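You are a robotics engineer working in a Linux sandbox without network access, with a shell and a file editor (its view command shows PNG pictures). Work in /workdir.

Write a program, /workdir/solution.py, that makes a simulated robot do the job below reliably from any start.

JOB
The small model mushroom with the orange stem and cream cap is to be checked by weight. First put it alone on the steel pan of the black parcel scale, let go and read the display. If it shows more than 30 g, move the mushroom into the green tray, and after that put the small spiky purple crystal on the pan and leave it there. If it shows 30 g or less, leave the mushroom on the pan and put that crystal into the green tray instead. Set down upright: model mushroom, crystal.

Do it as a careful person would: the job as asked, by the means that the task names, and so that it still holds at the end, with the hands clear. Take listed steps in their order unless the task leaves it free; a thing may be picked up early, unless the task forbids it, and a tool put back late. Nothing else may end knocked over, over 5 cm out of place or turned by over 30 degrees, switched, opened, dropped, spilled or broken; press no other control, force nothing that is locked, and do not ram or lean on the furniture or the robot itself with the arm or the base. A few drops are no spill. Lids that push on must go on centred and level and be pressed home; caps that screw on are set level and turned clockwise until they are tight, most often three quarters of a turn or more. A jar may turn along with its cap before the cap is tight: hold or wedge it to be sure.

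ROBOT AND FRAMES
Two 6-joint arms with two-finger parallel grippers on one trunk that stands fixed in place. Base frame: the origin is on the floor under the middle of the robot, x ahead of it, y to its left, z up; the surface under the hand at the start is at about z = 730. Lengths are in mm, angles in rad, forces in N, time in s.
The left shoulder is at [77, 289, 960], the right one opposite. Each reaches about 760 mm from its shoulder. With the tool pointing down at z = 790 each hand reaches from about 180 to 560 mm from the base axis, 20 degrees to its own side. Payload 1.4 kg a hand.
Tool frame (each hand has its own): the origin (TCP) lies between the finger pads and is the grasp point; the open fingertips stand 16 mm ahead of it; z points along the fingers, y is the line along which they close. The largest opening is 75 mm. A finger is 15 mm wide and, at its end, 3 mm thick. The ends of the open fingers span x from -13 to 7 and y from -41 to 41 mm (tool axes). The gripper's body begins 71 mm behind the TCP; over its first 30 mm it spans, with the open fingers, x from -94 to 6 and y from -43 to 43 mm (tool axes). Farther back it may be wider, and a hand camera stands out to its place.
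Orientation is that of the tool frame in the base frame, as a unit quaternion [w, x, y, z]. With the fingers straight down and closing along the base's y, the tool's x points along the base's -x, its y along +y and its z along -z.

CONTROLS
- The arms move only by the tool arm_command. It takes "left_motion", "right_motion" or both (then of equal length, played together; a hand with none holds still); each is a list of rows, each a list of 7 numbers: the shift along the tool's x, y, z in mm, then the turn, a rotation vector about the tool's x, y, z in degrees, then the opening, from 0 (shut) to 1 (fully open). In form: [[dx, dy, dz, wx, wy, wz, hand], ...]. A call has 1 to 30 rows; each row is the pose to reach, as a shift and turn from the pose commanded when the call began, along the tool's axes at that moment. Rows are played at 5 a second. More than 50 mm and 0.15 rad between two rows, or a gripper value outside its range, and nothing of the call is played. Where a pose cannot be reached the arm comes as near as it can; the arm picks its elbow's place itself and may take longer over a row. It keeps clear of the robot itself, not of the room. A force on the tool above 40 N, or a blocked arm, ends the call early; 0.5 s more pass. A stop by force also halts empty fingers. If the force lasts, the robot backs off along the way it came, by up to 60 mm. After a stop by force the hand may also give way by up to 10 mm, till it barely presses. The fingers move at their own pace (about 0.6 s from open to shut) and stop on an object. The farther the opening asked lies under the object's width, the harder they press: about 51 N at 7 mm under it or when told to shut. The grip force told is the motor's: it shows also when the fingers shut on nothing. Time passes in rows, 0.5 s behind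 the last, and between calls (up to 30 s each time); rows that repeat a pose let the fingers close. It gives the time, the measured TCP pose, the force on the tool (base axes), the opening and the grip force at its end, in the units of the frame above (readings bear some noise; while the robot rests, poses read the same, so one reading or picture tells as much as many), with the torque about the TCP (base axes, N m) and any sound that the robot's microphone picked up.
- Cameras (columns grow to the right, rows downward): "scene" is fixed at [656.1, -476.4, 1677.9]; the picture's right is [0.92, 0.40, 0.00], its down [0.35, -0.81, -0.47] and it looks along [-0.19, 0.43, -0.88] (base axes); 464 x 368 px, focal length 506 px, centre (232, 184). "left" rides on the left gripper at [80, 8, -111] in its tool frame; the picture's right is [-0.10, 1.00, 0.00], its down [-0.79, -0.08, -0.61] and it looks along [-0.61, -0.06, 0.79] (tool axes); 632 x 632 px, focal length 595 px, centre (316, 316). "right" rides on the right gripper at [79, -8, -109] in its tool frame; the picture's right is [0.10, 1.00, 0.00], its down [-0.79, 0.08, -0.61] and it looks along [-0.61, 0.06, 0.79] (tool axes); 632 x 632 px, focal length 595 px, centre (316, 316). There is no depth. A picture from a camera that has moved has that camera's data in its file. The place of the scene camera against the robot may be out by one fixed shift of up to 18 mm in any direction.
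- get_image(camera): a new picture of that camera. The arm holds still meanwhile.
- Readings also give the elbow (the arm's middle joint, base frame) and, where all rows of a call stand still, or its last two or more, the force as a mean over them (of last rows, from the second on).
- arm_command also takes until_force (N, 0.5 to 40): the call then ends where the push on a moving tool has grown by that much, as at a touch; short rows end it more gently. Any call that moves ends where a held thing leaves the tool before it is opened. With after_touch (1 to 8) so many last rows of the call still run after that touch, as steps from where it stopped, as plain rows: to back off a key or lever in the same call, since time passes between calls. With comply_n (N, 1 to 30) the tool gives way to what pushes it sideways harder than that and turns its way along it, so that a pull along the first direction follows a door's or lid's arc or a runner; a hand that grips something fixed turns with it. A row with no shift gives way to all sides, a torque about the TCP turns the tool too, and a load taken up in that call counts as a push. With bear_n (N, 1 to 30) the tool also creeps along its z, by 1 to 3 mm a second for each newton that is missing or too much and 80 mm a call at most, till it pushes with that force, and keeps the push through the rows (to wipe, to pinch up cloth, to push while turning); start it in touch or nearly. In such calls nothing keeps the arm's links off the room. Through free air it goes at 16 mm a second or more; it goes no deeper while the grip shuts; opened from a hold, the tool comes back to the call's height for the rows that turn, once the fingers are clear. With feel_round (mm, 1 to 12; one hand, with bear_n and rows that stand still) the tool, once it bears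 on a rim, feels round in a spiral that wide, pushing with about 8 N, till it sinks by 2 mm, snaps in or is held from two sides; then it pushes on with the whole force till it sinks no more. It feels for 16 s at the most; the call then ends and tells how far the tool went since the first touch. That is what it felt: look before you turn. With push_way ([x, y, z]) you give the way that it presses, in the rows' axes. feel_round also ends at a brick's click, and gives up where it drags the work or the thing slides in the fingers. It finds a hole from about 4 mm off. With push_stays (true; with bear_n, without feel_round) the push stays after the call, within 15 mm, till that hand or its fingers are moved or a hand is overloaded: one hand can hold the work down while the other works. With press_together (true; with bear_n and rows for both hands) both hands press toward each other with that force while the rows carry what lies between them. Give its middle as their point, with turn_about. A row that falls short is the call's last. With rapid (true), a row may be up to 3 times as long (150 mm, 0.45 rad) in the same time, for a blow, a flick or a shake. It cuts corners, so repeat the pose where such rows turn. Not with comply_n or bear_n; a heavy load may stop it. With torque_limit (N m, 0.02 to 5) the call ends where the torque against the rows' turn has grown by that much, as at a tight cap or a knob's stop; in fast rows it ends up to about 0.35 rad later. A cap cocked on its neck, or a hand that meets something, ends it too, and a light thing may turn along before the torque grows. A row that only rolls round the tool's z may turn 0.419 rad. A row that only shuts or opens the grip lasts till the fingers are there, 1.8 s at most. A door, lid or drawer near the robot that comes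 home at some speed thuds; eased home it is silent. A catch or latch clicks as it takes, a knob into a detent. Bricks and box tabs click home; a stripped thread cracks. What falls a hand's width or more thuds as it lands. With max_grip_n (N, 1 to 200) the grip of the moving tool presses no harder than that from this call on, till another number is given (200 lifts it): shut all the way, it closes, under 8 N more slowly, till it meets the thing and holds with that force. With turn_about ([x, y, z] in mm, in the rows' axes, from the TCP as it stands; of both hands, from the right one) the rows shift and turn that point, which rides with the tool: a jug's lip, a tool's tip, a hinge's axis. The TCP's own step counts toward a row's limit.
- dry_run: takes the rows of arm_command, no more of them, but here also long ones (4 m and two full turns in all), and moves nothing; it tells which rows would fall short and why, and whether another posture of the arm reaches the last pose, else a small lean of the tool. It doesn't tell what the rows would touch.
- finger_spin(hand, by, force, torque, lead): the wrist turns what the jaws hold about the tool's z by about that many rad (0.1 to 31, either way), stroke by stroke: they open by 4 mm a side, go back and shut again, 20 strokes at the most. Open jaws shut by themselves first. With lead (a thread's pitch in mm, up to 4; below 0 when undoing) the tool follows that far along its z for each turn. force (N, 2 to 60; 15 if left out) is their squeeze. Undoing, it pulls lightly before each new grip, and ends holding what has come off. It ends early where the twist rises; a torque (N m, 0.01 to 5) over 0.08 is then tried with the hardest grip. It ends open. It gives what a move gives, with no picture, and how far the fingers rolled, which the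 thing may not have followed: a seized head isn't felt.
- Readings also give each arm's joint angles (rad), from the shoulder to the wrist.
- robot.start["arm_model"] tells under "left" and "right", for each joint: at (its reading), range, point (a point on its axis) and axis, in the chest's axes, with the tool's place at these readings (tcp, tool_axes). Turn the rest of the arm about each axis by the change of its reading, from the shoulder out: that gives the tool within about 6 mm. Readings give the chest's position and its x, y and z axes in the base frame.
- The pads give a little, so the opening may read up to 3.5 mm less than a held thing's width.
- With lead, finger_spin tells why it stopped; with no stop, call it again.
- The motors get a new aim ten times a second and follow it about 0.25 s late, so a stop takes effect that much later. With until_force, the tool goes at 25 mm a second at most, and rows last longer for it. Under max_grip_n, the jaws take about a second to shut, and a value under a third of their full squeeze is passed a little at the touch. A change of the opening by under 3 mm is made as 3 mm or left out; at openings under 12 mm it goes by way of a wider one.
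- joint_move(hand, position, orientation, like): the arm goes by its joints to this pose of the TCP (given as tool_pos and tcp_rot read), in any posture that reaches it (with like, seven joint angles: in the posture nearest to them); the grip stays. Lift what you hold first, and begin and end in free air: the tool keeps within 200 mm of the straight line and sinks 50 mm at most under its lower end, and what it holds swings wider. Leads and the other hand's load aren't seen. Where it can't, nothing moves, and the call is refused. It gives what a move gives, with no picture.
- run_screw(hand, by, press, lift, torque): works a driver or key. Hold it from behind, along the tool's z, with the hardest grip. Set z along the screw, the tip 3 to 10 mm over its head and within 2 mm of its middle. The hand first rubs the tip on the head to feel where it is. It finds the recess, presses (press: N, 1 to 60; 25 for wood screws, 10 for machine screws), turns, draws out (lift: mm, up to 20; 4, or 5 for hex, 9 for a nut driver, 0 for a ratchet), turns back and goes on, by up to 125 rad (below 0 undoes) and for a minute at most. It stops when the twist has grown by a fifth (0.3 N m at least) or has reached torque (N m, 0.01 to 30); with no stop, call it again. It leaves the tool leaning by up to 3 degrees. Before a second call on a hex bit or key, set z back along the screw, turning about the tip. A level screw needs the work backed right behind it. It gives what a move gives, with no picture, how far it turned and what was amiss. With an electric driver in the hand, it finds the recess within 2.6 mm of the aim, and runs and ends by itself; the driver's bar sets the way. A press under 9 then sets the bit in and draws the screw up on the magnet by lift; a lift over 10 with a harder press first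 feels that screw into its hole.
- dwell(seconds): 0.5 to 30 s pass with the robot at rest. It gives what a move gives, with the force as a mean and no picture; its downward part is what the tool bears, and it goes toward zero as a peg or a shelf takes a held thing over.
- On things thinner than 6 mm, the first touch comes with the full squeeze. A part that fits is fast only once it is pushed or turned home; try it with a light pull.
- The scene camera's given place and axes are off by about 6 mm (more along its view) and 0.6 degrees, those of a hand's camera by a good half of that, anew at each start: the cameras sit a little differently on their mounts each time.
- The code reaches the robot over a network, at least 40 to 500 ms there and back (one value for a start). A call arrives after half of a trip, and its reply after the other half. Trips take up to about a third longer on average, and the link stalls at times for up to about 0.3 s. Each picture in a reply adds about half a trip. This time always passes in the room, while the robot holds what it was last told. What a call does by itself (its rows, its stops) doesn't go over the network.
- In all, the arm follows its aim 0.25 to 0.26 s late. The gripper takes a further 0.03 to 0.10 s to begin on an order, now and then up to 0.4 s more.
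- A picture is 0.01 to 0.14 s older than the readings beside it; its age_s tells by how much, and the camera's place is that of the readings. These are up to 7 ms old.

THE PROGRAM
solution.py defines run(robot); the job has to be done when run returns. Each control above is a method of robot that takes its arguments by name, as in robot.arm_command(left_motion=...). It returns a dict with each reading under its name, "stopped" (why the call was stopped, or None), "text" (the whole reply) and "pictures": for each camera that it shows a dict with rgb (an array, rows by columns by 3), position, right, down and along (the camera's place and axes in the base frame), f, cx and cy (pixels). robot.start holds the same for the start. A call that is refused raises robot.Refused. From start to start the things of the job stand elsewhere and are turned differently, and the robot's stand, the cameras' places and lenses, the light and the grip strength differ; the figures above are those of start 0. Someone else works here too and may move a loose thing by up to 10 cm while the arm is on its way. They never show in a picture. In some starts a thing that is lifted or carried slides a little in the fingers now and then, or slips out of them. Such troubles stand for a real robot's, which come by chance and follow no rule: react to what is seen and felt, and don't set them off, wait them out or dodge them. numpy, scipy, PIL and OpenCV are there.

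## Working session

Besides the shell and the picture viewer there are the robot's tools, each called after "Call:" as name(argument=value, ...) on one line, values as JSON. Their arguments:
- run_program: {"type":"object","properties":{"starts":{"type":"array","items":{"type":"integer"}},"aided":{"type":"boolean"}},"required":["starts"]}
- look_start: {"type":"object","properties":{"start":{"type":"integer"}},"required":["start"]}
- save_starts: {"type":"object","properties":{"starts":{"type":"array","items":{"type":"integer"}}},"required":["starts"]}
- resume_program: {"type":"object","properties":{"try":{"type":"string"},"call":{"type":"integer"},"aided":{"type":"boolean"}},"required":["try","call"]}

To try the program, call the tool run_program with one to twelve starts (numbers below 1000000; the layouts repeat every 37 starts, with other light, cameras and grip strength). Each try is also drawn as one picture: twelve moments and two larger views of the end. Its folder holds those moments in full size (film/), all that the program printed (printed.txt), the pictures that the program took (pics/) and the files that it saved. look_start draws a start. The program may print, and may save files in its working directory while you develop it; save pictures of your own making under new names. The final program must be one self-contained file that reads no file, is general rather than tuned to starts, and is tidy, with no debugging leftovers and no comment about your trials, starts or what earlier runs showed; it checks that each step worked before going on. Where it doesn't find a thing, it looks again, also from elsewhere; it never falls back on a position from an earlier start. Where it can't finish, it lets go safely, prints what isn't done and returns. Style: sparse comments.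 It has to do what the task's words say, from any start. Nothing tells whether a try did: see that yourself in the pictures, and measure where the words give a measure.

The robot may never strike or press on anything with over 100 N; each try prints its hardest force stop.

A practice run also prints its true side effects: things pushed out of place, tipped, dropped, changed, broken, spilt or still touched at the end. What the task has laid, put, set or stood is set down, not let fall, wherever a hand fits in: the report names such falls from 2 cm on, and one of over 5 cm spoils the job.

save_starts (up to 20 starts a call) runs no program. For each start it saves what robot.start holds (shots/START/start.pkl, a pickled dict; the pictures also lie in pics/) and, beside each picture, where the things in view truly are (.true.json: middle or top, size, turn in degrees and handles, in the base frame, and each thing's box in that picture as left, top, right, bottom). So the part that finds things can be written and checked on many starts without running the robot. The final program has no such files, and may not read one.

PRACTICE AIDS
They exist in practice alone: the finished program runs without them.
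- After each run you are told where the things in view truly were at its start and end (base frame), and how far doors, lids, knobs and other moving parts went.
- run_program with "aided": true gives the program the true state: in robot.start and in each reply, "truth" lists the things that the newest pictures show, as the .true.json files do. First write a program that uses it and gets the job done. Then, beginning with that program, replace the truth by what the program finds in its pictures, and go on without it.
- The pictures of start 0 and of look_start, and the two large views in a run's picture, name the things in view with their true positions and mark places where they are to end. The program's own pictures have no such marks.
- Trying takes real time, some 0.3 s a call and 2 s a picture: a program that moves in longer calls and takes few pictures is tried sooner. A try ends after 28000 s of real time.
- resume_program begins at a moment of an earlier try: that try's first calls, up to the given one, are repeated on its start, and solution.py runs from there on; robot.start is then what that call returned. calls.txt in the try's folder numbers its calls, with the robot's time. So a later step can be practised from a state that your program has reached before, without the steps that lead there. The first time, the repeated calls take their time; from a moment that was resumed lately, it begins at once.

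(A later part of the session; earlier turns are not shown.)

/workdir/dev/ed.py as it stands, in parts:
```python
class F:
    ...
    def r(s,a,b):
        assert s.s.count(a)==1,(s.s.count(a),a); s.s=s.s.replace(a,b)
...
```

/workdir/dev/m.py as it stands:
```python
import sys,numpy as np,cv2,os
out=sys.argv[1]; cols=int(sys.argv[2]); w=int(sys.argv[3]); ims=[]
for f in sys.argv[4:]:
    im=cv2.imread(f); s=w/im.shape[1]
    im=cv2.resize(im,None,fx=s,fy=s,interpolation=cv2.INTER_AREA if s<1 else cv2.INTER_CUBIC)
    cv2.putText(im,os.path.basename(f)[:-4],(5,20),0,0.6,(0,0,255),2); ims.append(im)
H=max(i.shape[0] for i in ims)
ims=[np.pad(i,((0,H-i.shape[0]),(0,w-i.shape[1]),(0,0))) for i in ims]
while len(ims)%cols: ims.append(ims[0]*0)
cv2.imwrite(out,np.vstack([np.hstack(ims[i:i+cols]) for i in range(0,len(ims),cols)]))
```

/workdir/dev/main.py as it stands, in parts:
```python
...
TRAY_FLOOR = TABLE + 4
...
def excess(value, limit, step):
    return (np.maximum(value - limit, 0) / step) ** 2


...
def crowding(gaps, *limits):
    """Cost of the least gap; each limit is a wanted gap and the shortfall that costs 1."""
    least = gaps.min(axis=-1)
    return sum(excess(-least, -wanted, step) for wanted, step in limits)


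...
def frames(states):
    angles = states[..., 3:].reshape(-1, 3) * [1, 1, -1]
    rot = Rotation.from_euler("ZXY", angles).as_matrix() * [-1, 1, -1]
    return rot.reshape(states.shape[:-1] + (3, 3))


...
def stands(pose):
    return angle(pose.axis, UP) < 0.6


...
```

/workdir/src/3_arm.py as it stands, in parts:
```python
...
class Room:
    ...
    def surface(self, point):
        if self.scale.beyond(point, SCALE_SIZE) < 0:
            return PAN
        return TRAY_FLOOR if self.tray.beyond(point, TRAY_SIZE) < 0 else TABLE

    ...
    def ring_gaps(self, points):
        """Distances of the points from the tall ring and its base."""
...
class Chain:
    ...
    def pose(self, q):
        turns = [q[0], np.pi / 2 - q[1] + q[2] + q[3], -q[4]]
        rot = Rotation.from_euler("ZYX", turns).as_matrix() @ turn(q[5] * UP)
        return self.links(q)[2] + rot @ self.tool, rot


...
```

```bash
cd /workdir && cat src/1_base.py src/2_view.py
```

```text
"""Weighs the model mushroom on the parcel scale, then sorts it and the crystal by the reading.

Places are kept in the scene camera's frame (mm), and each arm is registered to it on the scale.
A tool state is [x, y, z, heading, bank, tilt]; a positive tilt points the fingers forward.
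"""

from collections import namedtuple
from contextlib import suppress
from dataclasses import dataclass
from itertools import product

import cv2
import numpy as np
from numpy.linalg import norm
from scipy import ndimage
from scipy.optimize import least_squares, minimize
from scipy.sparse.csgraph import dijkstra
from scipy.spatial.transform import Rotation

UP = np.array([0.0, 0.0, 1.0])
TABLE = 730.0
PAN = TABLE + 18
TRAY_FLOOR = TABLE + 4
TRAY_RIM = TABLE + 20
OVERHEAD = TABLE + 280
CARRY = TABLE + 42
OPEN, AJAR = 75.0, 66.0
SCALE_SIZE = (219, 169)
TRAY_SIZE = (160, 90)
PAN_SIZE = (140, 146)
PAN_MIDDLE = 18
DISPLAY_MIDDLE = -86
TARE_BUTTON = (-86, -55, PAN)
TRUNK_FRONT, TRUNK_TOP = 150, 920
DEEP_SEAT, TIP_SEAT = np.array([-12.0, 0, -7]), np.array([-6.0, 0, 3])
LIMIT_G = 30
GRIP_N = 25
REGRIP_COST = 6
GOOD_FIT, FAIR_FIT = 1.38, 1.12


class Trouble(Exception):
    """A step did not work."""


class Turned(Trouble):
    """Seen from close by, the thing lies another way than the grip was planned for."""


# ---------------------------------------------------------------- geometry

def turn(vector):
    return cv2.Rodrigues(np.asarray(vector, float))[0]


def rotation_vector(rot):
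    return Rotation.from_matrix(rot).as_rotvec()


def wrap(angles):
    return (angles + np.pi) % (2 * np.pi) - np.pi


def excess(value, limit, step):
    return (np.maximum(value - limit, 0) / step) ** 2


def clearance(aside, over):
    """Signed distance from a block, given how far a point lies beside it and over its top."""
    return np.hypot(np.maximum(aside, 0), np.maximum(over, 0)) + np.minimum(np.maximum(aside, over), 0)


def crowding(gaps, *limits):
    """Cost of the least gap; each limit is a wanted gap and the shortfall that costs 1."""
    least = gaps.min(axis=-1)
    return sum(excess(-least, -wanted, step) for wanted, step in limits)


def unit(vector):
    return vector / norm(vector)


def level(heading):
    return np.stack([np.cos(heading), np.sin(heading), np.zeros_like(heading)], -1)


def angle(a, b):
    return np.arctan2(norm(np.cross(a, b)), a @ b)


def swing(a, b):
    """Rotation vector that turns direction a into direction b."""
    axis = np.cross(a, b)
    return axis / (norm(axis) + 1e-12) * angle(a, b)


def frames(states):
    angles = states[..., 3:].reshape(-1, 3) * [1, 1, -1]
    rot = Rotation.from_euler("ZXY", angles).as_matrix() * [-1, 1, -1]
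    return rot.reshape(states.shape[:-1] + (3, 3))


def state_of(point, rot):
    return np.r_[point, Rotation.from_matrix(rot * [-1, 1, -1]).as_euler("ZXY") * [1, 1, -1]]


def moved(states, shift):
    states = np.array(states, float)
    states[..., :3] += shift
    return states


def span(a, b):
    return np.maximum(norm((a - b)[..., :3], axis=-1), 280 * norm((a - b)[..., 3:], axis=-1))


def slab(size, corner, z):
    way = level(np.radians(np.add.outer([0, 90, 180, 270], np.linspace(0.01, 89.99, 6)).ravel()))
    return np.sign(way) * (np.array([*size, 0]) / 2 - corner) + corner * way + z * UP


def lathe(profile, sides=32):
    way = level(np.linspace(0, 2 * np.pi, sides, endpoint=False))
    return np.vstack([radius * way + z * UP for radius, z in profile])


def spheroid(radius, half_height, z):
    angles = np.linspace(np.arcsin(max(-0.995, -z / half_height)), 1.47, 15)
    return lathe(zip(radius * np.cos(angles), z + half_height * np.sin(angles)), 40)


class Place(namedtuple("Place", "x y yaw")):
    """Where a flat-bottomed thing stands."""

    def to_room(self, points):
        return np.asarray(points, float) @ turn(UP * self.yaw).T + [self.x, self.y, 0]

    def to_own(self, points):
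        return (points - [self.x, self.y, 0]) @ turn(UP * self.yaw)

    def beyond(self, points, size):
        over = np.abs(self.to_own(points)[..., :2]) - np.array(size) / 2
        return clearance(over[..., 0], over[..., 1])


Pose = namedtuple("Pose", "foot axis")
Load = namedtuple("Load", "kind pose bias")


@dataclass(eq=False)
class Kind:
    """A thing's shape round its own axis, and how it is gripped."""

    name: str
    colour: str
    foot: np.ndarray
    body: list
    cap: np.ndarray
    radius: float
    height: float
    lying_slope: float
    grip: float
    opening: float
    widths: tuple
    rise: float
    slant: float

    def envelope(self, pose, spare=0.0):
        return posed(lathe([(self.radius + spare, -spare), (self.radius + spare, self.height + spare)], 8), pose)


MUSHROOM = Kind(
    "mushroom", "orange", foot=spheroid(19.5, 5, 2), cap=spheroid(25.2, 14, 46),
    body=[lathe([(9.5, 5), (7.5, 36)]), lathe([(8, 33), (17.5, 36)])],
    radius=25, height=61, lying_slope=0.1, grip=45, opening=75, widths=(30, 58), rise=56, slant=0.2)
CRYSTAL = Kind(
    "crystal", "purple", foot=spheroid(15.6, 4.5, 3), cap=None, body=[lathe([(10, 5), (15, 22), (5, 39)])],
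    radius=17, height=42, lying_slope=-0.06, grip=22, opening=54, widths=(8, 39), rise=50, slant=0.0)

SCALE_SHAPE = slab(SCALE_SIZE, 20, PAN - 0.5)
TRAY_SHAPE = np.vstack([slab(TRAY_SIZE, 11, TRAY_RIM), slab((151, 81), 11, TABLE + 6)])
RING_RADIUS, RING_WIDTH, RING_MIDDLE = 95, 50, TABLE + 103
RING_SHAPE = lathe([(RING_RADIUS, -RING_WIDTH / 2), (RING_RADIUS, RING_WIDTH / 2)])[:, [0, 2, 1]] + RING_MIDDLE * UP


def posed(shape, pose):
    return shape @ turn(swing(UP, pose.axis)).T + pose.foot


def grip_point(kind, pose):
    return pose.foot + kind.grip * pose.axis


def stands(pose):
    return angle(pose.axis, UP) < 0.6


def lying_axes(kind, count):
    return level(np.arange(count) * 2 * np.pi / count) * np.cos(kind.lying_slope) + np.sin(kind.lying_slope) * UP


def settled_axis(kind, pose):
    """The axis of the thing standing or lying flat, unless it clearly leans on something."""
    if stands(pose):
        return UP
    flat = unit(unit(pose.axis * [1, 1, 0]) + kind.lying_slope * UP)
    return flat if angle(flat, pose.axis) < 0.25 else pose.axis


def resting(kind, point, axis):
    """The pose with this axis on a surface, at a point of it."""
    lowest = posed(np.vstack([kind.foot, *kind.body]), Pose(np.zeros(3), axis))[:, 2].min()
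    return Pose(point - lowest * UP, axis)


def seated(kind, pose, states):
    """These states, shifted so that the thing lies in the middle of the pads, as deep as the surface allows."""
    seat = DEEP_SEAT if kind is MUSHROOM and stands(pose) else TIP_SEAT
    return moved(states, grip_point(kind, pose) - frames(states) @ seat - states[..., :3])


def stand_off(kind, states):
    """States above and behind these grips, with the fingers over the thing's top and all of it in view."""
    back = kind.rise * np.tan(np.clip(states[..., 5:] + kind.slant, -0.3, 0.98))
    aside = kind.rise * np.tan(states[..., 4:5])
    return moved(states, kind.rise * UP - back * level(states[..., 3]) - aside * level(states[..., 3] + np.pi / 2))


# ---------------------------------------------------------------- pictures

def morph(mask, operation, radius):
    kernel = cv2.getStructuringElement(cv2.MORPH_ELLIPSE, (2 * radius + 1, 2 * radius + 1))
    return cv2.morphologyEx(mask.astype(np.uint8), operation, kernel) > 0


def contours(mask, least=0):
    found = cv2.findContours(mask.astype(np.uint8), cv2.RETR_EXTERNAL, cv2.CHAIN_APPROX_NONE)[0]
    return sorted((c[:, 0] for c in found if cv2.contourArea(c) >= least), key=cv2.contourArea, reverse=True)


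def hull(pixels):
    return cv2.convexHull(pixels.astype(np.float32), returnPoints=False)[:, 0]


def paint(canvas, pixels, value=1):
    corners = np.clip(pixels[hull(pixels)], -4000, 4000)
    cv2.fillConvexPoly(canvas, np.round(corners * 8).astype(np.int32), value, shift=3)
    return canvas


def outward(corners):
    sides = np.roll(corners, -1, axis=0) - corners
    return sides[:, ::-1] * [1, -1] / (norm(sides, axis=1, keepdims=True) + 1e-9)


def outside(pixels, probes):
    """Signed distance of the probes from the convex outline of the pixels."""
    corners = pixels[hull(pixels)]
    normals = outward(corners)
    return (probes @ normals.T - np.sum(normals * corners, axis=1)).max(axis=1)


def sample(image, pixels, fill=0.0):
    return cv2.remap(image.astype(np.float32), pixels.astype(np.float32), None, cv2.INTER_LINEAR, borderValue=fill)


def unhidden(pixels):
    """How many pixels a point lies inside the part of a hand picture that open fingers leave free."""
    u, v = pixels[..., 0], pixels[..., 1]
    ahead = np.minimum(np.minimum(u, 631 - u), 225 - v)
    between = np.minimum(np.minimum(u - 190, 445 - u), 495 - v)
    return np.minimum(v, np.maximum(ahead, between))


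class View:
    """A picture with its camera. Colours are taken relative to the wood of the table."""

    def __init__(self, picture, wood=None):
        self.rgb = np.ascontiguousarray(picture["rgb"], np.uint8)
        self.position = np.array(picture["position"], float)
        self.rot = Rotation.from_matrix(np.array([picture[k] for k in ("right", "down", "along")]).T).as_matrix()
        self.f = picture["f"]
        self.centre = np.array([picture["cx"], picture["cy"]]) - 0.5
        self.smooth = cv2.GaussianBlur(self.rgb.astype(np.float32), (0, 0), 0.8)
        log = np.log(self.smooth + 10)
        tan = cv2.inRange(cv2.cvtColor(self.rgb, cv2.COLOR_RGB2HSV), (13, 40, 70), (33, 160, 255)) > 0
        if wood is None or tan.mean() > 0.12:
            wood = np.median(log[tan] if tan.any() else log.reshape(-1, 3), axis=0)
        self.reference = wood
        log -= wood
        self.light = light = log[..., 1]
        red, blue = log[..., 0] - light, log[..., 2] - light
        self.wood = (abs(red - 0.02) < 0.13) & (abs(blue + 0.08) < 0.28) & (light > -1.2)
        self.grey = (abs(red + 0.12) < 0.18) & (abs(blue - 0.39) < 0.22)
        self.dark = self.grey & (light < -0.5)
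        self.white = self.grey & (blue > 0.26) & (light > -0.15)
        self.cream = (abs(red + 0.08) < 0.11) & (abs(blue - 0.22) < 0.13) & (light > 0.05)
        self.burnt_out = self.smooth[..., 1] > 250
        self.green = (red < -0.35) & (blue < 0.12) & (light > -1.5)
        self.purple = (blue > 0.6) & (red > -0.05) & (blue - red > 0.45)
        self.orange = (red > 0.36) & (blue < 0.02)

    def project(self, points):
        local = (points - self.position) @ self.rot
        return self.f * local[..., :2] / np.maximum(local[..., 2:], 5) + self.centre

    def ray(self, pixels):
        flat = (np.asarray(pixels, float) - self.centre) / self.f
        return np.concatenate([flat, np.ones_like(flat[..., :1])], axis=-1) @ self.rot.T

    def on_plane(self, pixels, z):
        rays = self.ray(pixels)
        return self.position + rays * (z - self.position[2]) / np.minimum(rays[..., 2:], -1e-3)

    def blank(self):
        return np.zeros(self.light.shape, np.uint8)

    def table(self):
        patches = contours(morph(self.wood, cv2.MORPH_OPEN, 3), 2500)
        return paint(self.blank(), np.vstack(patches)) > 0 if patches else self.blank() > 0

    def covered(self, shapes):
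        canvas = self.blank()
        for shape in shapes:
            paint(canvas, self.project(shape))
        return canvas > 0

    def margin(self):
        return unhidden(np.moveaxis(np.indices(self.light.shape)[::-1], 0, -1))

    def lit(self, points):
        return sample(self.light, self.project(points)[None], -2).mean() > -0.7

    def footprints(self, mask, z):
        return [self.on_plane(c, z)[:, :2].astype(np.float32) for c in contours(mask, 12)]


# ---------------------------------------------------------------- finding things from above

def find_box(view, mask, size, z):
    """Place of the box that a patch of the mask shows; one end of it may lie outside the picture."""
    for outline in contours(mask, 400):
        middle, sides, degrees = cv2.minAreaRect(np.float32(view.on_plane(outline, z)[:, :2]))
        place = Place(*middle, np.radians(degrees + (0 if sides[0] > sides[1] else 90)))
        missing = np.subtract(size, sorted(sides, reverse=True))
        cut = outline[np.any((outline == 0) | (outline + 1 == mask.shape[::-1]), axis=1)]
        if len(cut) and 0 < missing[0] < 0.4 * size[0]:
            way = np.sign(place.to_own(view.on_plane(cut.mean(axis=0), z))[0])
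            place = Place(*place.to_room([way * missing[0] / 2, 0, 0])[:2], place.yaw)
            missing[0] = 0
        patch, drawn = cv2.fillPoly(view.blank(), [outline], 1) > 0, view.covered([place.to_room(slab(size, 15, z))])
        if abs(missing).max() < 13 and np.sum(patch ^ drawn) < 0.16 * patch.sum():
            return place
    return None


def find_tray(view):
    return find_box(view, morph(view.green, cv2.MORPH_CLOSE, 1), TRAY_SIZE, TRAY_RIM - 4)


def find_scale(view):
    """Place of the scale, which is dark unless it mirrors a lamp."""
    grey = view.grey & morph(view.table(), cv2.MORPH_ERODE, 2)
    for mask in (grey & view.dark, grey & ~view.wood, grey):
        mask = morph(ndimage.binary_fill_holes(morph(mask, cv2.MORPH_CLOSE, 1)), cv2.MORPH_OPEN, 5)
        place = find_box(view, mask, SCALE_SIZE, PAN)
        if place is not None:
            return facing([view], place)
    return None


def facing(views, scale):
    """The scale's place with x pointing away from the display, taken to face the robot unless seen otherwise."""
    window = slab((16, 50), 7, PAN) + [DISPLAY_MIDDLE, 0, 0]
    both = sorted((scale, scale._replace(yaw=scale.yaw - np.pi)), key=lambda place: -np.cos(place.yaw))
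    return max(both, key=lambda place: any(view.lit(place.to_room(window)) for view in views))


def shifted(view, shape, others, colour=None):
    """Whether table shows where the shape should be, or its colour shows well outside it."""
    inside = view.covered([shape])
    bare = view.wood & morph(inside, cv2.MORPH_ERODE, 3) & ~view.covered(others)
    around = morph(inside, cv2.MORPH_DILATE, 30) & ~morph(inside, cv2.MORPH_DILATE, 4)
    stray = 0 if colour is None else np.sum(colour & around)
    return bare.sum() + stray > 0.06 * inside.sum()


def spot(view, kind):
    """Grip points of the blobs in a picture from above that may be this thing standing, likeliest first."""
    z = TABLE + kind.grip + 3
    found = []
    if kind is CRYSTAL:
        for outline in view.footprints(morph(view.purple, cv2.MORPH_CLOSE, 1), z):
            found.append((0.7 * abs(np.log(cv2.contourArea(cv2.convexHull(outline)) / 620)), outline))
    else:
        ground = cv2.medianBlur(view.rgb[..., 2].copy(), int(view.f / 16) * 2 + 1)
        caps = morph((view.cream | view.burnt_out) & (view.smooth[..., 2] > 1.24 * ground), cv2.MORPH_OPEN, 2)
        stems = view.on_plane(np.argwhere(view.orange)[:, ::-1], z)[:, :2]
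        pixel = ((view.position[2] - z) / view.f) ** 2
        for outline in view.footprints(caps, z):
            middle, sides, _ = cv2.minAreaRect(outline)
            stem = pixel * np.sum(norm(stems - middle, axis=1) < 62)
            ragged = abs(cv2.contourArea(outline) / (np.pi / 4 * sides[0] * sides[1]) - 1)
            flaw = (abs(max(sides) - 50) + abs(min(sides) - 48)) / 25
            found.append((flaw + 2 * ragged + max(0, stem - 700) / 1000, outline))
    found.sort(key=lambda item: item[0])
    return [np.r_[cv2.minAreaRect(outline)[0], z] for flaw, outline in found if flaw < 0.7]


def find_outline(views, shape, near, least):
    """Place where the shape covers most of each view's mask and least of its table; the views are weighted."""
    maps, seeds = [], []
    for view, mask, weight in views:
        mask = morph(mask, cv2.MORPH_OPEN, 3)
        wood = view.wood.astype(np.uint8)
        for outline in contours(mask, 150)[:3]:
            paint(wood, outline, 0)
            seeds.append(view.on_plane(outline.mean(axis=0), np.percentile(shape[:, 2], 60))[:2])
        votes = cv2.resize(np.float32(mask) - wood, None, fx=0.5, fy=0.5, interpolation=cv2.INTER_AREA)
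        maps.append((view, votes * weight * (2 * norm(view.position - near) / view.f) ** 2))

    def cost(x):
        placed = Place(x[0], x[1], x[2] / 100).to_room(shape)
        covers = (paint(np.zeros(m.shape, np.uint8), v.project(placed) / 2 - 0.25) for v, m in maps)
        return -sum(float(m[c > 0].sum()) for c, (_, m) in zip(covers, maps))

    steps = (-70, -35, 0, 35, 70)
    starts = [np.array([x + dx, y + dy, yaw]) for x, y in seeds if norm([x, y] - near[:2]) < 420
              for dx in steps for dy in steps for yaw in range(0, 314, 35)]
    fits = [minimize(cost, x, method="Nelder-Mead",
                     options={"initial_simplex": x + 25 * np.eye(4, 3), "xatol": 0.7, "fatol": 20})
            for x in sorted(starts, key=cost)[:8]]
    best = min(fits, key=lambda fit: fit.fun, default=None)
    return Place(best.x[0], best.x[1], best.x[2] / 100) if best is not None and best.fun < -least else None


# ---------------------------------------------------------------- measuring with a hand camera

def finger_tip(view, expected):
    u, v = np.round(expected).astype(int)
    labels, _ = ndimage.label(((view.light < -0.6) & ~view.orange)[v - 40:v + 70, u - 65:u + 65])
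    finger = labels == np.bincount(labels[-1], minlength=2)[1:].argmax() + 1
    widths = finger.sum(axis=1)
    top = np.argmax(widths >= 3)
    if 3 <= top <= 80 and 13 < widths[top + 10] < 30 and 28 < widths[top + 25] < 48:
        return np.array([u - 65 + np.nonzero(finger[top + 3])[0].mean(), v - 40 + top])
    return None


def register(view, pivot, spread, places, plays):
    """Fits the camera to the outlines of the scale and the tray, whose places may be off by about plays mm.

    Each column of spread is a shift and a turn about the pivot that one unit of error gives.
    Returns the errors, their covariance and the two places.
    """
    position, rot = view.position, view.rot

    def border(mask):
        edge = mask & ~morph(mask, cv2.MORPH_ERODE, 1) & morph(view.wood, cv2.MORPH_DILATE, 4)
        pixels = np.argwhere(edge)[::2, ::-1].astype(float)
        return pixels[unhidden(pixels) > 2]

    def nudged(x):
        return [Place(*row) for row in places + np.outer(plays, [1, 1, 0.005]) * x[-6:].reshape(2, 3)]

    def misses(x, edges):
        error = spread @ x[:-6]
        skew = turn(error[3:])
        view.position, view.rot = pivot + skew @ (position - pivot) + error[:3], skew @ rot
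        shapes = map(Place.to_room, nudged(x), (SCALE_SHAPE, TRAY_SHAPE))
        return [outside(view.project(shape), pixels) + 1.1 for shape, pixels in zip(shapes, edges)]

    def residuals(x, edges, width):
        off = np.concatenate(misses(x, edges)) / width
        return np.r_[0.5 * off / np.sqrt(1 + off ** 2), x]

    borders = [border(morph(view.grey, cv2.MORPH_OPEN, 3)), border(morph(view.green, cv2.MORPH_OPEN, 2))]
    doubtful = [unit(row) for row in spread[3:] if norm(row) > 0.025]
    fits = []
    for x in [0 * spread[0]] + [sign * row for row in doubtful for sign in (1, -1)]:
        x = np.r_[x, np.zeros(6)]
        for width in (25, 10, 4, 1.5):
            close = [pixels[abs(off) < 3 * width] for pixels, off in zip(borders, misses(x, borders))]
            fit = least_squares(residuals, x, args=(close, width), max_nfev=12)
            x = fit.x
        fits.append(([int(np.sum(abs(off) < 2)) for off in misses(x, borders)], x, fit.jac))
    hits, x, slopes = max(fits, key=lambda item: sum(item[0]) - 2 * item[1] @ item[1])
    view.position, view.rot = position, rot
    if (hits[0] if doubtful else sum(hits)) < 120 or norm(x) > 6:
        return None
    return x[:-6], np.linalg.inv(slopes.T @ slopes)[:-6, :-6], nudged(x)


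def match_blob(view, kind, outline, axis):
    """Pose with this axis whose silhouette covers the blob, and how well it does."""
    size = np.ptp(outline, axis=0).max()
    low = np.maximum(outline.min(axis=0) - 0.5 * size, 0)
    high = np.minimum(outline.max(axis=0) + 0.5 * size, view.light.shape[::-1])
    zoom = 56 / size
    blob = np.zeros(np.ceil((high - low) * zoom).astype(int)[::-1], np.uint8)
    cv2.fillPoly(blob, [np.round((outline - low) * zoom * 8).astype(np.int32)], 1, shift=3)
    middle = np.argwhere(blob).mean(axis=0)[::-1]
    aim, depth = low + middle / zoom, view.f * zoom * np.sqrt(1000 / blob.sum())
    for _ in range(4):
        pose = Pose(view.position + view.ray(aim) * depth - 14 * axis, axis)
        drawn = np.zeros_like(blob)
        parts = [(shape, 1) for shape in (kind.foot, *kind.body)]
        if kind.cap is not None and (view.position - pose.foot) @ axis > 20:
            parts.append((kind.cap, 0))
        for shape, value in parts:
            paint(drawn, (view.project(posed(shape, pose)) - low) * zoom, value)
        if drawn.sum() < 30:
            return 0.0, pose
        aim = aim + (middle - np.argwhere(drawn).mean(axis=0)[::-1]) / zoom
        depth *= np.sqrt(drawn.sum() / blob.sum())
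    return (drawn & blob).sum() / (drawn | blob).sum(), pose


def rim(view, shape, pose):
    """Points of the shape on its silhouette, their pixels and their outward normals."""
    pixels = view.project(posed(shape, pose))
    order = hull(pixels)
    normals = outward(pixels[order])
    normals += np.roll(normals, 1, axis=0)
    return shape[order], pixels[order], normals / (norm(normals, axis=1, keepdims=True) + 1e-9)


def contrast(view, pixels, normals, step):
    change = sample(view.smooth, pixels + step * normals, np.nan) - sample(view.smooth, pixels - step * normals, np.nan)
    return np.nan_to_num(norm(change, axis=-1))


def find_edges(view, shape, pose, reach, mask):
    _, pixels, normals = rim(view, shape, pose)
    steps = np.arange(-reach, reach + 0.1, 0.5)
    normals = normals[:, None]
    probes = pixels[:, None] + normals * steps[:, None]
    strength = contrast(view, probes, normals, 1) * np.exp(-0.5 * (steps / reach) ** 2)
    if mask is not None:
        strength *= (sample(mask, probes - 3 * normals) > 0.5) & (sample(mask, probes + 3.5 * normals) < 0.5)
    clear = strength.max(axis=1) > 7
    return probes[np.arange(len(probes)), strength.argmax(axis=1)][clear]


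def lean_to_cap(view, kind, pose, slack):
    """Leans the pose so that the cap's outline lies on the strongest edges."""
    points, _, normals = rim(view, kind.cap, pose)
    grid = np.linspace(-1, 1, 25) * (2 + kind.grip * slack)
    shifts = np.stack(np.meshgrid(grid, grid, 2 * grid[::3]), axis=-1).reshape(-1, 3)
    shifts = shifts @ (turn(swing(view.rot[:, 2], unit(grip_point(kind, pose) - view.position))) @ view.rot).T
    pixels = view.project(posed(points, pose) + shifts[:, None])
    score = np.sqrt(np.minimum(contrast(view, pixels, normals, 2), 50)).mean(axis=1)
    shift = shifts[np.argmax(score - 0.01 * (shifts @ pose.axis) ** 2)]
    return Pose(pose.foot + shift, pose.axis)


def support(view, shape, pose, edges, tolerance):
    """The share of the shape's outline that has an edge on it."""
    _, pixels, _ = rim(view, shape, pose)
    return np.sum(abs(outside(pixels, edges)) < tolerance) / len(pixels)


def refine(view, kind, pose, slack):
    """Fits the outlines of foot and cap, and tells how well they fit. The axis may change by about slack (rad)."""
    mask, expected = getattr(view, kind.colour), pose.axis
    across = turn(swing(UP, expected))[:, :2]

    def pose_of(x):
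        return Pose(x[:3], unit(expected + across @ x[3:]))

    def residuals(x, parts, start):
        off = np.concatenate([outside(view.project(posed(shape, pose_of(x))), edges) for shape, edges in parts])
        return np.r_[off / (1 + off ** 2) ** 0.4, x[3:] / slack * 2, (x[:3] - start) / 10]

    def fit(parts, start):
        x = np.r_[start.foot, start.axis @ across / (start.axis @ expected)]
        scales = [1, 1, 1, 0.02, 0.02]
        return pose_of(least_squares(residuals, x, args=(parts, start.foot), x_scale=scales, max_nfev=15).x)

    zoom = view.f / norm(pose.foot - view.position)
    for reach in (4, 2):
        pose = fit([(kind.foot, find_edges(view, kind.foot, pose, max(4, reach * zoom), mask))], pose)
    cap_pose = lean_to_cap(view, kind, pose, slack) if kind.cap is not None else None
    for reach in (1.5, 0.8):
        parts = [(kind.foot, find_edges(view, kind.foot, pose, max(3, reach * zoom), mask))]
        if kind.cap is not None:
            parts.append((kind.cap, find_edges(view, kind.cap, cap_pose, max(3, reach * zoom), None)))
        pose = cap_pose = fit(parts, pose)
    shares = np.array([support(view, shape, pose, edges, 0.5 + 0.25 * zoom) for shape, edges in parts])
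    return 1 / np.mean(1 / (shares + 0.01)), pose


def trimmed(view, kind, outline, pose):
    """The part of the blob near this pose, without the side shoot or what joins it from behind."""
    spare = int(min(4 * view.f / norm(pose.foot - view.position), 30))
    near = morph(view.covered(posed(shape, pose) for shape in (kind.foot, *kind.body)), cv2.MORPH_DILATE, spare)
    blob = cv2.fillPoly(view.blank(), [outline], 1) > 0
    return contours(morph(blob & near, cv2.MORPH_OPEN, spare // 4), 150)[:1]


def fit_blob(view, kind, outline, guess, slack):
    """Score and pose of the best fit to the blob with about the guessed axis."""
    def scored(part, axis):
        overlap, pose = match_blob(view, kind, part, axis)
        quality, pose = refine(view, kind, pose, slack) if overlap > 0.55 else (0.0, pose)
        return overlap + quality, pose

    fits = [scored(outline, guess.axis)]
    if fits[0][0] < GOOD_FIT and kind.cap is not None:
        fits += [scored(part, pose.axis) for pose in (guess, fits[0][1]) for part in trimmed(view, kind, outline, pose)]
    return max(fits, key=lambda fit: fit[0])


def sightings(view, kind, expected, within, slack, other_axes):
    """Poses of all that looks like this thing within reach of the expected pose in a hand picture."""
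    found = []
    least = 200 * (view.f / (norm(expected.foot - view.position) + within)) ** 2
    for outline in contours(morph(getattr(view, kind.colour), cv2.MORPH_CLOSE, 2), max(least, 150))[:8]:
        if norm(np.cross(unit(view.ray(outline.mean(axis=0))), expected.foot - view.position)) > within + 25:
            continue
        if kind.cap is None:
            outline = outline[hull(outline)]
        fits = [fit_blob(view, kind, outline, expected, slack)]
        if fits[0][0] < GOOD_FIT:
            matches = sorted((match_blob(view, kind, outline, axis) for axis in other_axes), key=lambda m: -m[0])
            others = (fit_blob(view, kind, outline, pose, 0.25) for _, pose in matches[:3])
            fits += [(score - 0.15, pose) for score, pose in others]
        score, pose = max(fits, key=lambda fit: fit[0])
        if score > FAIR_FIT:
            found.append(pose)
    return found


# ---------------------------------------------------------------- the display

DIGITS = """
@GLYPHS@
"""
GLYPHS = [
    cv2.resize(np.float32([[".:+#".index(c) for c in row] for row in rows]), (44, 64), interpolation=cv2.INTER_CUBIC)
    for rows in zip(*(line.split() for line in DIGITS.strip().splitlines()))]


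def display_face(view, scale):
    """The display window, upright and 240 by 96 pixels, or None where it is not wholly seen."""
    ahead, left = np.meshgrid(np.arange(36, -23, -0.25), np.arange(52, -52, -0.25), indexing="ij")
    points = scale.to_room(np.stack([ahead + DISPLAY_MIDDLE, left, np.full_like(left, PAN)], axis=-1))
    patch = cv2.GaussianBlur(sample(view.rgb[..., 1], view.project(points)), (0, 0), 1)
    dark, bright = np.percentile(patch, [30, 93])
    for outline in contours(patch > (dark + bright) / 2, 18000):
        corners = np.float32([outline[np.argmax(outline @ way)] for way in ((-1, -1), (1, -1), (1, 1), (-1, 1))])
        sides = norm(corners - np.roll(corners, -1, axis=0), axis=1)
        if np.allclose(sides, [243, 96, 243, 96], rtol=0.12):
            warp = cv2.getPerspectiveTransform(corners, np.float32([[0, 0], [239, 0], [239, 95], [0, 95]]))
            return cv2.warpPerspective(patch, warp, (240, 96))
    return None


def read_face(face):
    """The grams shown. The text is centred, so its width tells the number of digits."""
    paper = cv2.blur(np.percentile(face[4:-4], 95, axis=0)[None].astype(np.float32), (31, 1))
    ink = 1 - np.float32(face) / np.maximum(paper, 1)
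    columns = np.nonzero(np.sum(ink[8:-8, 6:-6] > 0.55 * np.percentile(ink, 97), axis=0) > 2)[0]
    if len(columns) == 0:
        return None
    count = int(round((np.ptp(columns) - 66) / 45))
    if not 1 <= count <= 3:
        return None
    zoom = 1.057 if count < 3 else 1.0
    grams = 0
    for i in range(count):
        middle = 120 + 44 * zoom * (i - 0.3 - count / 2)
        warp = np.float32([[zoom, 0, middle - 27.5 * zoom], [0, zoom, 43 - 36.5 * zoom]])
        cell = cv2.warpAffine(ink, warp, (56, 74), flags=cv2.WARP_INVERSE_MAP | cv2.INTER_LINEAR)
        scores = [cv2.matchTemplate(cell, glyph, cv2.TM_CCOEFF_NORMED).max() for glyph in GLYPHS]
        second, best = np.sort(scores)[-2:]
        if best < 0.8 or best - second < 0.03:
            return None
        grams = 10 * grams + int(np.argmax(scores))
    return grams
```

```bash
cd /workdir && ls runs | tail -8; ls runs/050_start28 runs/050_start28/pics | head -60; head -60 runs/050_start28/log.txt | cut -c1-200
```

```text
047_start35
047_start36
048_start28
049_start13
049_start16
049_start20
049_start21
050_start28
runs/050_start28:
calls.txt
film
film.png
log.txt
map.png
pics
printed.txt
solution.py

runs/050_start28/pics:
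052_left.json
052_left.png
053_right.json
053_right.png
055_left.json
055_left.png
057_right.json
057_right.png
058_scene.json
058_scene.png
060_left.json
060_left.png
062_left.json
062_left.png
065_left.json
065_left.png
067_left.json
067_left.png
070_left.json
070_left.png
072_left.json
072_left.png
076_right.json
076_right.png
078_right.json
078_right.png
081_right.json
081_right.png
083_right.json
083_right.png
085_right.json
085_right.png
088_right.json
088_right.png
090_right.json
090_right.png
093_right.json
093_right.png
095_right.json
095_right.png
097_right.json
097_right.png
100_right.json
100_right.png
102_scene.json
102_scene.png
105_right.json
105_right.png
108_right.json
 62.4 #1 follow l to [ 272.1  497.7 1010.    43.     0.    20.1] err [ 1.2  1.3 -0.3 -0.4 -0.1 -0.3] lead [ 1.   0.6 -0.1] w 75.0
 63.7 #3 follow r to [ 272.1 -497.7 1010.   -43.     0.    20.1] err [ 0.8 -3.1 -0.2 -0.3 -0.1 -0.2] lead [ 1.4  1.2 -0.2] w 75.0
 63.7 #5 survey [467.3 141.2   0. ] [731.8 119.9   1.4] [([711.0, 117.0, 740.0], -98.0)]
 63.7 #5 route [ 287.2  423.3 1021.4   29.9   -0.2   20.1] [ 282.2  170.4 1005.5  -18.7    0.    26.3] cost [0. 0. 0.]
 67.4 #6 follow l to [ 290.   150.  1010.   -14.3    0.    25.8] err [-2.4  2.  -0.9 -0.3 -0.1 -0.1] lead [ 2.6 -2.1  0.3] w 75.0
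 67.4 #7 route [ 299.8  157.9 1006.9   -8.2   -0.    25.4] [ 297.4  140.2 1015.    -4.    -0.    25.5] cost [0.  0.1 0.1]
 69.0 #8 follow l to [ 290.   150.  1010.     2.9    0.    25.8] err [ 0.1 -0.7  2.  -0.2 -0.3  0.3] lead [-2.1  2.2 -1.7] w 75.0
 69.0 #9 route [ 284.3  185.  1019.2   -7.8   -0.1   23.7] [ 274.7  186.4 1001.   -18.8   -0.1   25.5] cost [0.1 0.  0. ]
 71.3 #10 follow l to [ 290.   150.  1010.   -28.6    0.    25.8] err [-2.1  1.6 -2.   0.1  0.1 -0.1] lead [ 2.6 -3.4  2.2] w 75.0
 71.3 #11 route [ 275.2  194.3 1017.9  -15.6    0.1   24.3] [ 303.3  189.9 1007.4   -0.4    0.1   25.8] cost [0.  0.  0.2]
 74.0 #12 follow l to [ 290.   150.  1010.    17.2    0.    25.8] err [-2.3  0.8  0.5 -0.2 -0.2 -0.2] lead [ 3.  -1.2 -0.9] w 75.0
 74.0 #13 route [ 272.   167.8 1022.9   11.    -0.1   21.5] [ 258.1  173.3 1024.6    2.8   -0.1   19.4] cost [0.2 0.1 0.1]
 75.8 #14 follow l to [ 252.7  159.6 1034.7   -0.9    0.    17.2] err [ 0.   0.6  0.2 -0.1 -0.1  0.1] lead [ 0.7 -2.8 -0.8] w 75.0
 75.8 #15 align left True [17.7 -0.1  0.6  1.   0.7  1.3] [ 0.3 -0.2 -0.1 -0.6  1.5 -0.4] [11.8 -2.3  0.4]
 75.8 #15 route [ 271.9  191.1 1035.3   -5.9    0.4   18. ] [ 273.4  222.1 1035.   -12.     0.2   17.6] cost [0.1 0.  0. ]
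 78.1 #16 follow l to [ 274.9  253.1 1034.7  -18.1    0.    17.2] err [ 0.3 -0.4  1.5 -0.2 -0.   0.5] lead [-3.1  0.8 -1.7] w 75.0
 78.1 #17 align left True [ 0.8 -2.1  3.3 -0.1 -0.3 -0.2] [ 0.  -0.1 -0.3 -0.1  1.2 -0.6] [14.8 -2.8  2.8]
 78.1 #17 calibrate left (0, 3) [467.3 141.2   0. ] [728.2 119.4   1.4] eye 2 [ 1.   5.1 -0.4]
 78.1 #17 route [ 279.6  330.4 1031.3    7.1   -0.1   18.4] [ 274.7  422.4 1014.2   27.1   -0.1   20.5] cost [0. 0. 0.]
 81.2 #18 follow l to [ 272.1  497.7 1010.    43.     0.    20.1] err [ 0.2 -0.1 -0.5 -0.3  0.  -0.3] lead [0.8 3.7 0.3] w 75.0
 81.2 #18 route [ 276.9 -433.6 1016.8  -29.9   -0.1   18.1] [ 262.  -257.4  999.     6.3    0.    20.4] cost [0.  0.  0.2]
 84.3 #19 follow r to [ 290.  -150.  1010.   -14.3    0.    25.8] err [ 4.4 -4.3 -5.3 -0.2 -0.6  0.1] lead [-3.8  4.8  4.9] w 75.0
 84.3 #20 route [ 304.6 -146.4 1004.    -8.1   -0.4   25.6] [ 299.8 -161.9 1013.6   -3.9   -0.2   25.6] cost [0.2 0.1 0.1]
 85.9 #21 follow r to [ 290.  -150.  1010.     2.9    0.    25.8] err [ 4.5 -3.9 -1.8 -0.3 -0.2  0.2] lead [-6.3  5.4  2.3] w 75.0
 85.9 #22 route [ 279.4 -206.4  985.5   -9.2   -0.2   23.9] [ 293.4 -193.2  975.6  -15.7   -0.1   23.4] cost [0.1 0.1 0.3]
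 88.0 #23 follow r to [ 290.  -150.  1010.   -28.6    0.    25.8] err [ 4.5 -2.8 -2.6 -0.2 -0.5  0.2] lead [-4.5  3.2  2.2] w 75.0
 88.0 #24 route [ 316.1 -174.3 1019.   -22.3   -0.4   24.3] [ 303.4 -208.  1005.3   -3.4   -0.2   27.2] cost [0.3 0.2 0. ]
 90.5 #25 follow r to [ 290.  -150.  1010.    17.2    0.    25.8] err [ 4.  -1.7 -3.1 -0.6 -0.5 -0.1] lead [-3.3  4.8  4.4] w 75.0
 90.5 #26 route [ 304.5 -157.6 1005.2   10.2   -0.4   25.8] [ 299.9 -168.  1011.2    5.6   -0.2   25.4] cost [0.  0.  0.1]
 92.5 #27 follow r to [ 290.  -150.  1010.    -5.7    0.    25.8] err [ 5.  -1.5 -2.1 -0.2 -0.   0.3] lead [-5.3  2.4  2.7] w 75.0
 92.5 #28 route [ 322.6 -173.1 1020.9    3.6   -0.2   25.4] [ 279.9 -134.   992.9   19.7   -0.1   25.2] cost [0.1 0.  0. ]
 95.1 #29 follow r to [ 290.  -150.  1010.    28.6    0.    25.8] err [ 4.5 -3.1 -2.2 -0.6 -0.3 -0. ] lead [-5.2  2.8  6.7] w 75.0
 95.1 #30 route [ 346.  -177.5 1026.8   14.8   -0.3   24.9] [ 307.2 -192.3 1050.1   -6.4   -0.2   26.2] cost [0.  0.1 0.2]
 97.6 #31 follow r to [ 290.  -150.  1010.   -20.1    0.    25.8] err [ 4.6 -1.  -1.3 -0.2  0.1  0.3] lead [-4.5  1.2 -1.5] w 75.0
 97.6 #32 route [ 347.  -180.7 1060.5   -2.2   -0.1   24.8] [ 377.4  -98.5 1044.3   29.    -0.    26.5] cost [0.2 0.  0. ]
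100.7 #33 follow r to [ 349.7  -72.9 1062.3   40.2    0.    25.8] err [ 3.5 -4.2 -0.2 -0.6 -0.3 -0.1] lead [-5.6  5.2  1.4] w 75.0
100.7 #34 align right True [15.5  2.3 -0.3 -0.9  0.7  0.1] [-0.3 -0.2 -0.  -0.3  0.4  0.8] [13.9  1.5  0.6]
100.7 #34 route [ 341.2  -54.2 1053.2   33.6    0.1   22.9] [ 313.3  -33.5 1044.7   28.3    0.1   20.1] cost [0.  0.  0.1]
102.8 #35 follow r to [ 285.4  -12.7 1036.3   23.     0.    17.2] err [ 3.8 -3.1 -3.3 -0.5 -0.5 -0.1] lead [-4.8  4.3  2.5] w 75.0
102.8 #36 align right True [-0.  -0.7 -0.2  0.2  0.  -0.4] [-0.6 -0.4 -0.  -0.2  0.7  0.4] [13.4  2.   1.3]
102.8 #36 calibrate right (0, 3) [467.3 141.2   0. ] [726.7 120.    1.4] eye 2 [-3.9  2.6  2. ]
102.8 #36 route [ 289.5  -89.4 1011.8    6.7   -0.4   15.3] [ 318.4 -128.4 1006.7   -7.3   -0.2   19.2] cost [0.1 0.1 0.3]
105.5 #37 follow r to [ 290.  -150.  1020.   -25.8    0.    17.2] err [ 4.  -4.1 -0.1 -0.2 -0.2  0.3] lead [-6.1  1.2  1. ] w 75.0
105.5 #38 route [ 302.2 -255.5 1017.6   -9.2   -0.2   17.1] [ 296.1 -379.  1025.4    5.5   -0.1   17.1] cost [0.3 0.  0.6]
108.6 #39 follow r to [ 285.  -475.  1020.    22.9    0.    17.2] err [ 1.7 -1.6 -2.7 -0.6 -0.2 -0.4] lead [-0.8  1.   2.1] w 75.0
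108.6 #40 find_outline Place(x=np.float64(464.92458318256894), y=np.float64(-314.127027861541), yaw=np.float64(0.6494127594643482)) [-2.4 -0.3 -0.8]
108.6 #40 candidates mushroom [array([ 577. , -243.9,  730. ])]
108.6 #40 candidates crystal [array([561.8, -19.7, 730. ])]
108.6 #40 route [ 340.4 -452.2 1004.8    4.2   -0.3   15.6] [ 344.  -456.7 1051.3  -20.1    0.    23. ] cost [0.3 0.1 0. ]
112.3 #41 follow r to [ 272.1 -497.7 1010.   -43.     0.    20.1] err [ 2.6 -1.6 -0.6 -0.3 -0.2  0.6] lead [-4.3  1.1  1.4] w 75.0
112.3 #42 survey [467.3 141.2   0. ] [726.7 120.    1.4] [([450.0, 140.0, 739.0], -90.0), ([711.0, 117.0, 740.0], -98.0)]
112.3 #42 candidates mushroom [array([ 576.6, -243.1,  730. ])]
112.3 #42 candidates crystal [array([561.8, -19.7, 730. ])]
112.3 #42 locate ok
112.3 #42 cheapest_move 42.0 ('right', array([ 566.7, -250.9,  768.9,   18.7,  -28.6,    0. ]), array([496. , 134.8, 786.9, 133.5, -28.6,   0. ]))
112.3 #42 cheapest_move 42.0 ('right', array([ 566.7, -250.9,  768.9,   18.7,  -28.6,    0. ]), array([496. , 134.8, 786.9, 133.5, -28.6,   0. ]))
112.3 #42 route [ 292.5 -319.7 1038.   -25.    -0.2   26.9] [511.1 -82.2 893.3  54.6 -28.6   4.4] cost [ 0.   0.1 16.7]
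120.4 #43 follow r to [ 546.1 -225.6  824.9   18.7  -28.6    0. ] err [ 2.4 -7.   1.7 -0.3 -0.4 -0.3] lead [-2.9  4.2 -3.8] w 75.0
120.4 #44 measure mushroom (array([ 569.6, -242.7,  731.2]), array([0., 0.])) exp [ 577.  -243.9  730. ] true ([556.0, -242.0, 761.0], 0, 76.0)
121.6 #45 MOVED ring diorama [450.0, -315.0, 829.0] [448.0, -316.0, 829.0]
```

```bash
cd /workdir && sed -n 60,80p runs/050_start28/log.txt | cut -c1-200; python3 dev/m.py view/a.png 2 560 runs/050_start28/pics/105_right.png runs/050_start28/pics/108_right.png $(ls runs/050_start28/pics/1[01]*_right.png | sed -n 4,5p); ls runs/050_start28/pics/1[01]*png
```

```text
121.6 #45 MOVED ring diorama [450.0, -315.0, 829.0] [448.0, -316.0, 829.0]
121.6 #45 follow r to [ 538.7 -224.4  826.    18.7  -28.6    0. ] err [ 3.2 -4.5 -5.4 -0.4 -0.  -0. ] lead [-3.9  8.9  7.7] w 75.0
122.4 #46 MOVED ring diorama [448.0, -316.0, 829.0] [447.0, -315.0, 829.0]
122.4 #46 follow r to [ 538.7 -224.4  826.    18.7  -28.6    0. ] err [-0.  -0.6 -2.1 -0.1 -0.1 -0.5] lead [-3.3  9.3  9.4] w 75.0
122.4 #47 measure mushroom (array([ 569.5, -241.5,  731.7]), array([0., 0.])) exp [ 569.6 -242.7  731.2] true ([556.0, -242.0, 761.0], 0, 76.0)
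124.6 #48 MOVED ring diorama [447.0, -315.0, 829.0] [446.0, -316.0, 829.0]
124.6 #48 follow r to [ 559.2 -248.6  776.6   18.7  -28.6    0. ] err [ 7.1 -6.8  5.  -0.8  0.1  0.9] lead [-7.   5.5 -6.6] w 75.0
124.6 #49 measure mushroom None exp [ 569.5 -241.5  731.7] true ([556.0, -242.0, 761.0], 0, 76.0)
124.6 #49 pick TROUBLE the mushroom is not where it was
128.2 #50 follow r to [ 545.1 -230.4  837.6   17.9  -28.8    0.9] err [ 1.7 -5.5 -2.3 -0.3  0.3 -0.5] lead [-3.4  7.6  8.1] w 75.0
129.4 #51 grip 75.0 75.0 [ 546.6 -235.9  835. ]
129.4 #51 route [ 573.1 -181.3  907.    28.8  -28.5   16.1] [ 363.6 -485.1 1102.   -35.4    0.    28.3] cost [31.6  0.1  0. ]
134.2 #52 follow r to [ 272.1 -497.7 1010.   -43.     0.    20.1] err [ 0.9 -2.6  0.6 -0.5 -0.3  0.5] lead [-1.6  3.3 -0.7] w 75.0
134.2 #53 survey [467.3 141.2   0. ] [726.7 120.    1.4] [([450.0, 140.0, 739.0], -90.0), ([711.0, 117.0, 740.0], -98.0)]
134.2 #53 candidates mushroom [array([ 576.9, -243.9,  730. ])]
134.2 #53 candidates crystal [array([561.8, -19.7, 730. ])]
134.2 #53 candidates mushroom [array([ 576.9, -243.9,  730. ])]
134.2 #53 route [ 333.7 -373.9 1009.   -32.4   -0.3   14.4] [ 410.4 -239.2  968.   -14.     0.    17.7] cost [0.  0.  0.1]
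137.8 #54 follow r to [ 450.1 -186.4  894.2  -28.2    0.    17.2] err [ 2.8 -7.8 -0.7 -0.4 -0.3  0.1] lead [-1.1  8.7 -1.1] w 75.0
137.8 #55 measure mushroom (array([ 568.6, -240.8,  730.6]), array([0., 0.])) exp [ 576.9 -243.9  730. ] true ([556.0, -242.0, 761.0], 0, 75.0)
137.8 #55 locate ok
runs/050_start28/pics/100_right.png
runs/050_start28/pics/102_scene.png
runs/050_start28/pics/105_right.png
runs/050_start28/pics/108_right.png
runs/050_start28/pics/110_right.png
runs/050_start28/pics/115_scene.png
runs/050_start28/pics/117_right.png
```

View /workdir/view/a.png

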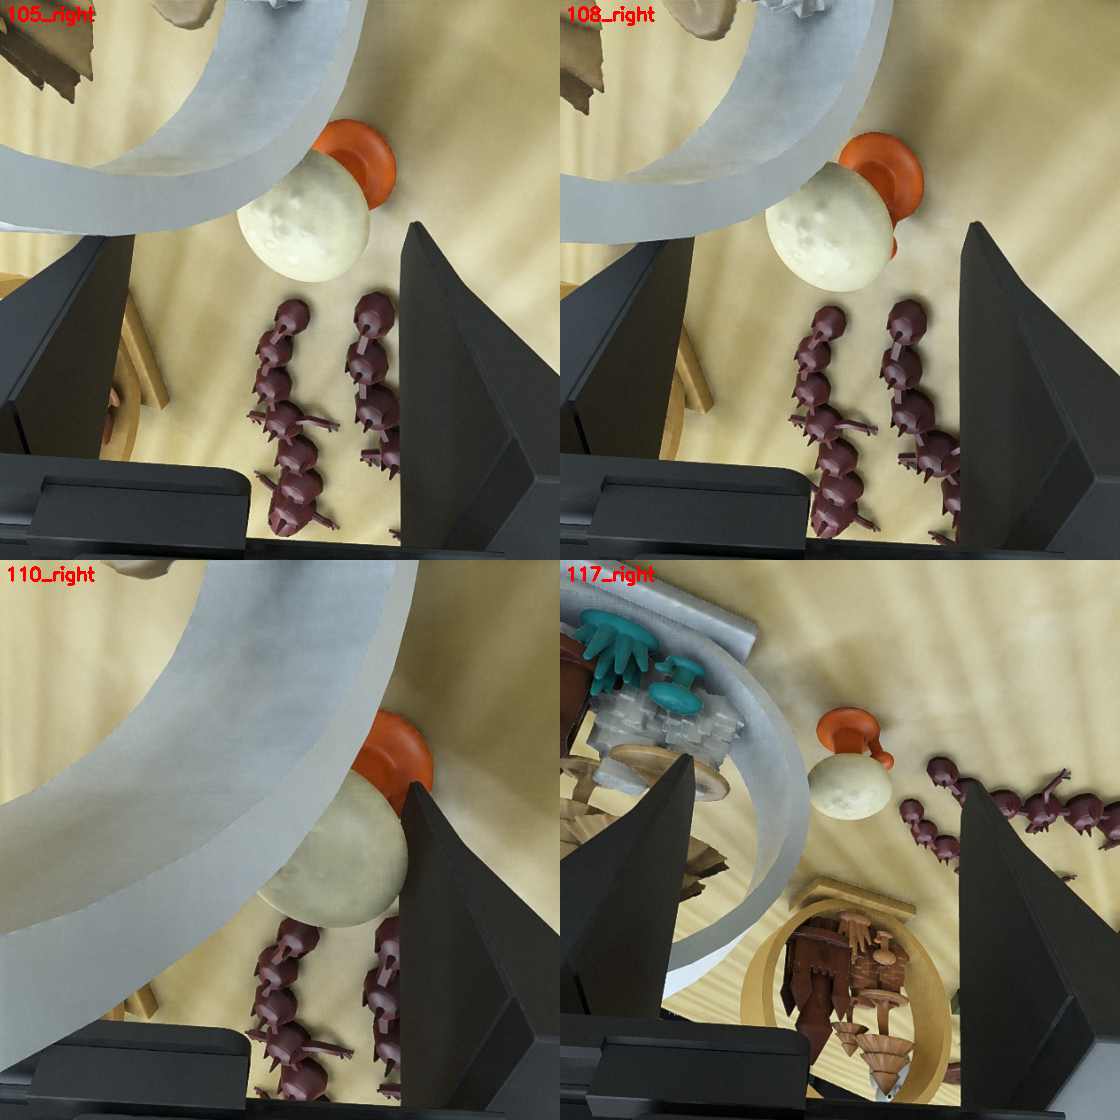

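```bash
cd /workdir && python3 - <<'EOF'
import sys
sys.path.insert(0,'dev')
from ed import F
with F('src/3_arm.py') as f:
    f.r('''    def blindness(self, states, pose):
        """Cost of the ring or the thing's own top hiding its foot from the camera."""
        sights = states[..., :3] + frames(states) @ self.eye - pose.foot
        gaps = self.room.ring_gaps(pose.foot + np.linspace(0.1 * sights, 0.9 * sights, 10, axis=-2))
        return crowding(gaps, (15, 4)) + excess(sights @ pose.axis / norm(sights, axis=-1), 0.86, 0.015)
''','''    def sights(self, states, point):
        """Lines from the point to the camera, and how far the ring is from places along them."""
        lines = states[..., :3] + frames(states) @ self.eye - point
        return lines, self.room.ring_gaps(point + np.linspace(0.1 * lines, 0.9 * lines, 10, axis=-2))

    def blindness(self, states, pose):
        """Cost of the ring or the thing's own top hiding its foot from the camera."""
        lines, gaps = self.sights(states, pose.foot)
        return crowding(gaps, (15, 4)) + excess(lines @ pose.axis / norm(lines, axis=-1), 0.86, 0.015)
''')
with F('src/4_job.py') as f:
    f.r('''        in_plain_view = stands(pose) and self.room.surface(pose.foot) != TRAY_FLOOR
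''','''        behind_ring = arm.sights(state, pose.foot)[1].min() < 18
        in_plain_view = stands(pose) and self.room.surface(pose.foot) != TRAY_FLOOR and not behind_ring
''')
EOF
python3 dev/build.py dbg resume
```

```text
(no output)
```

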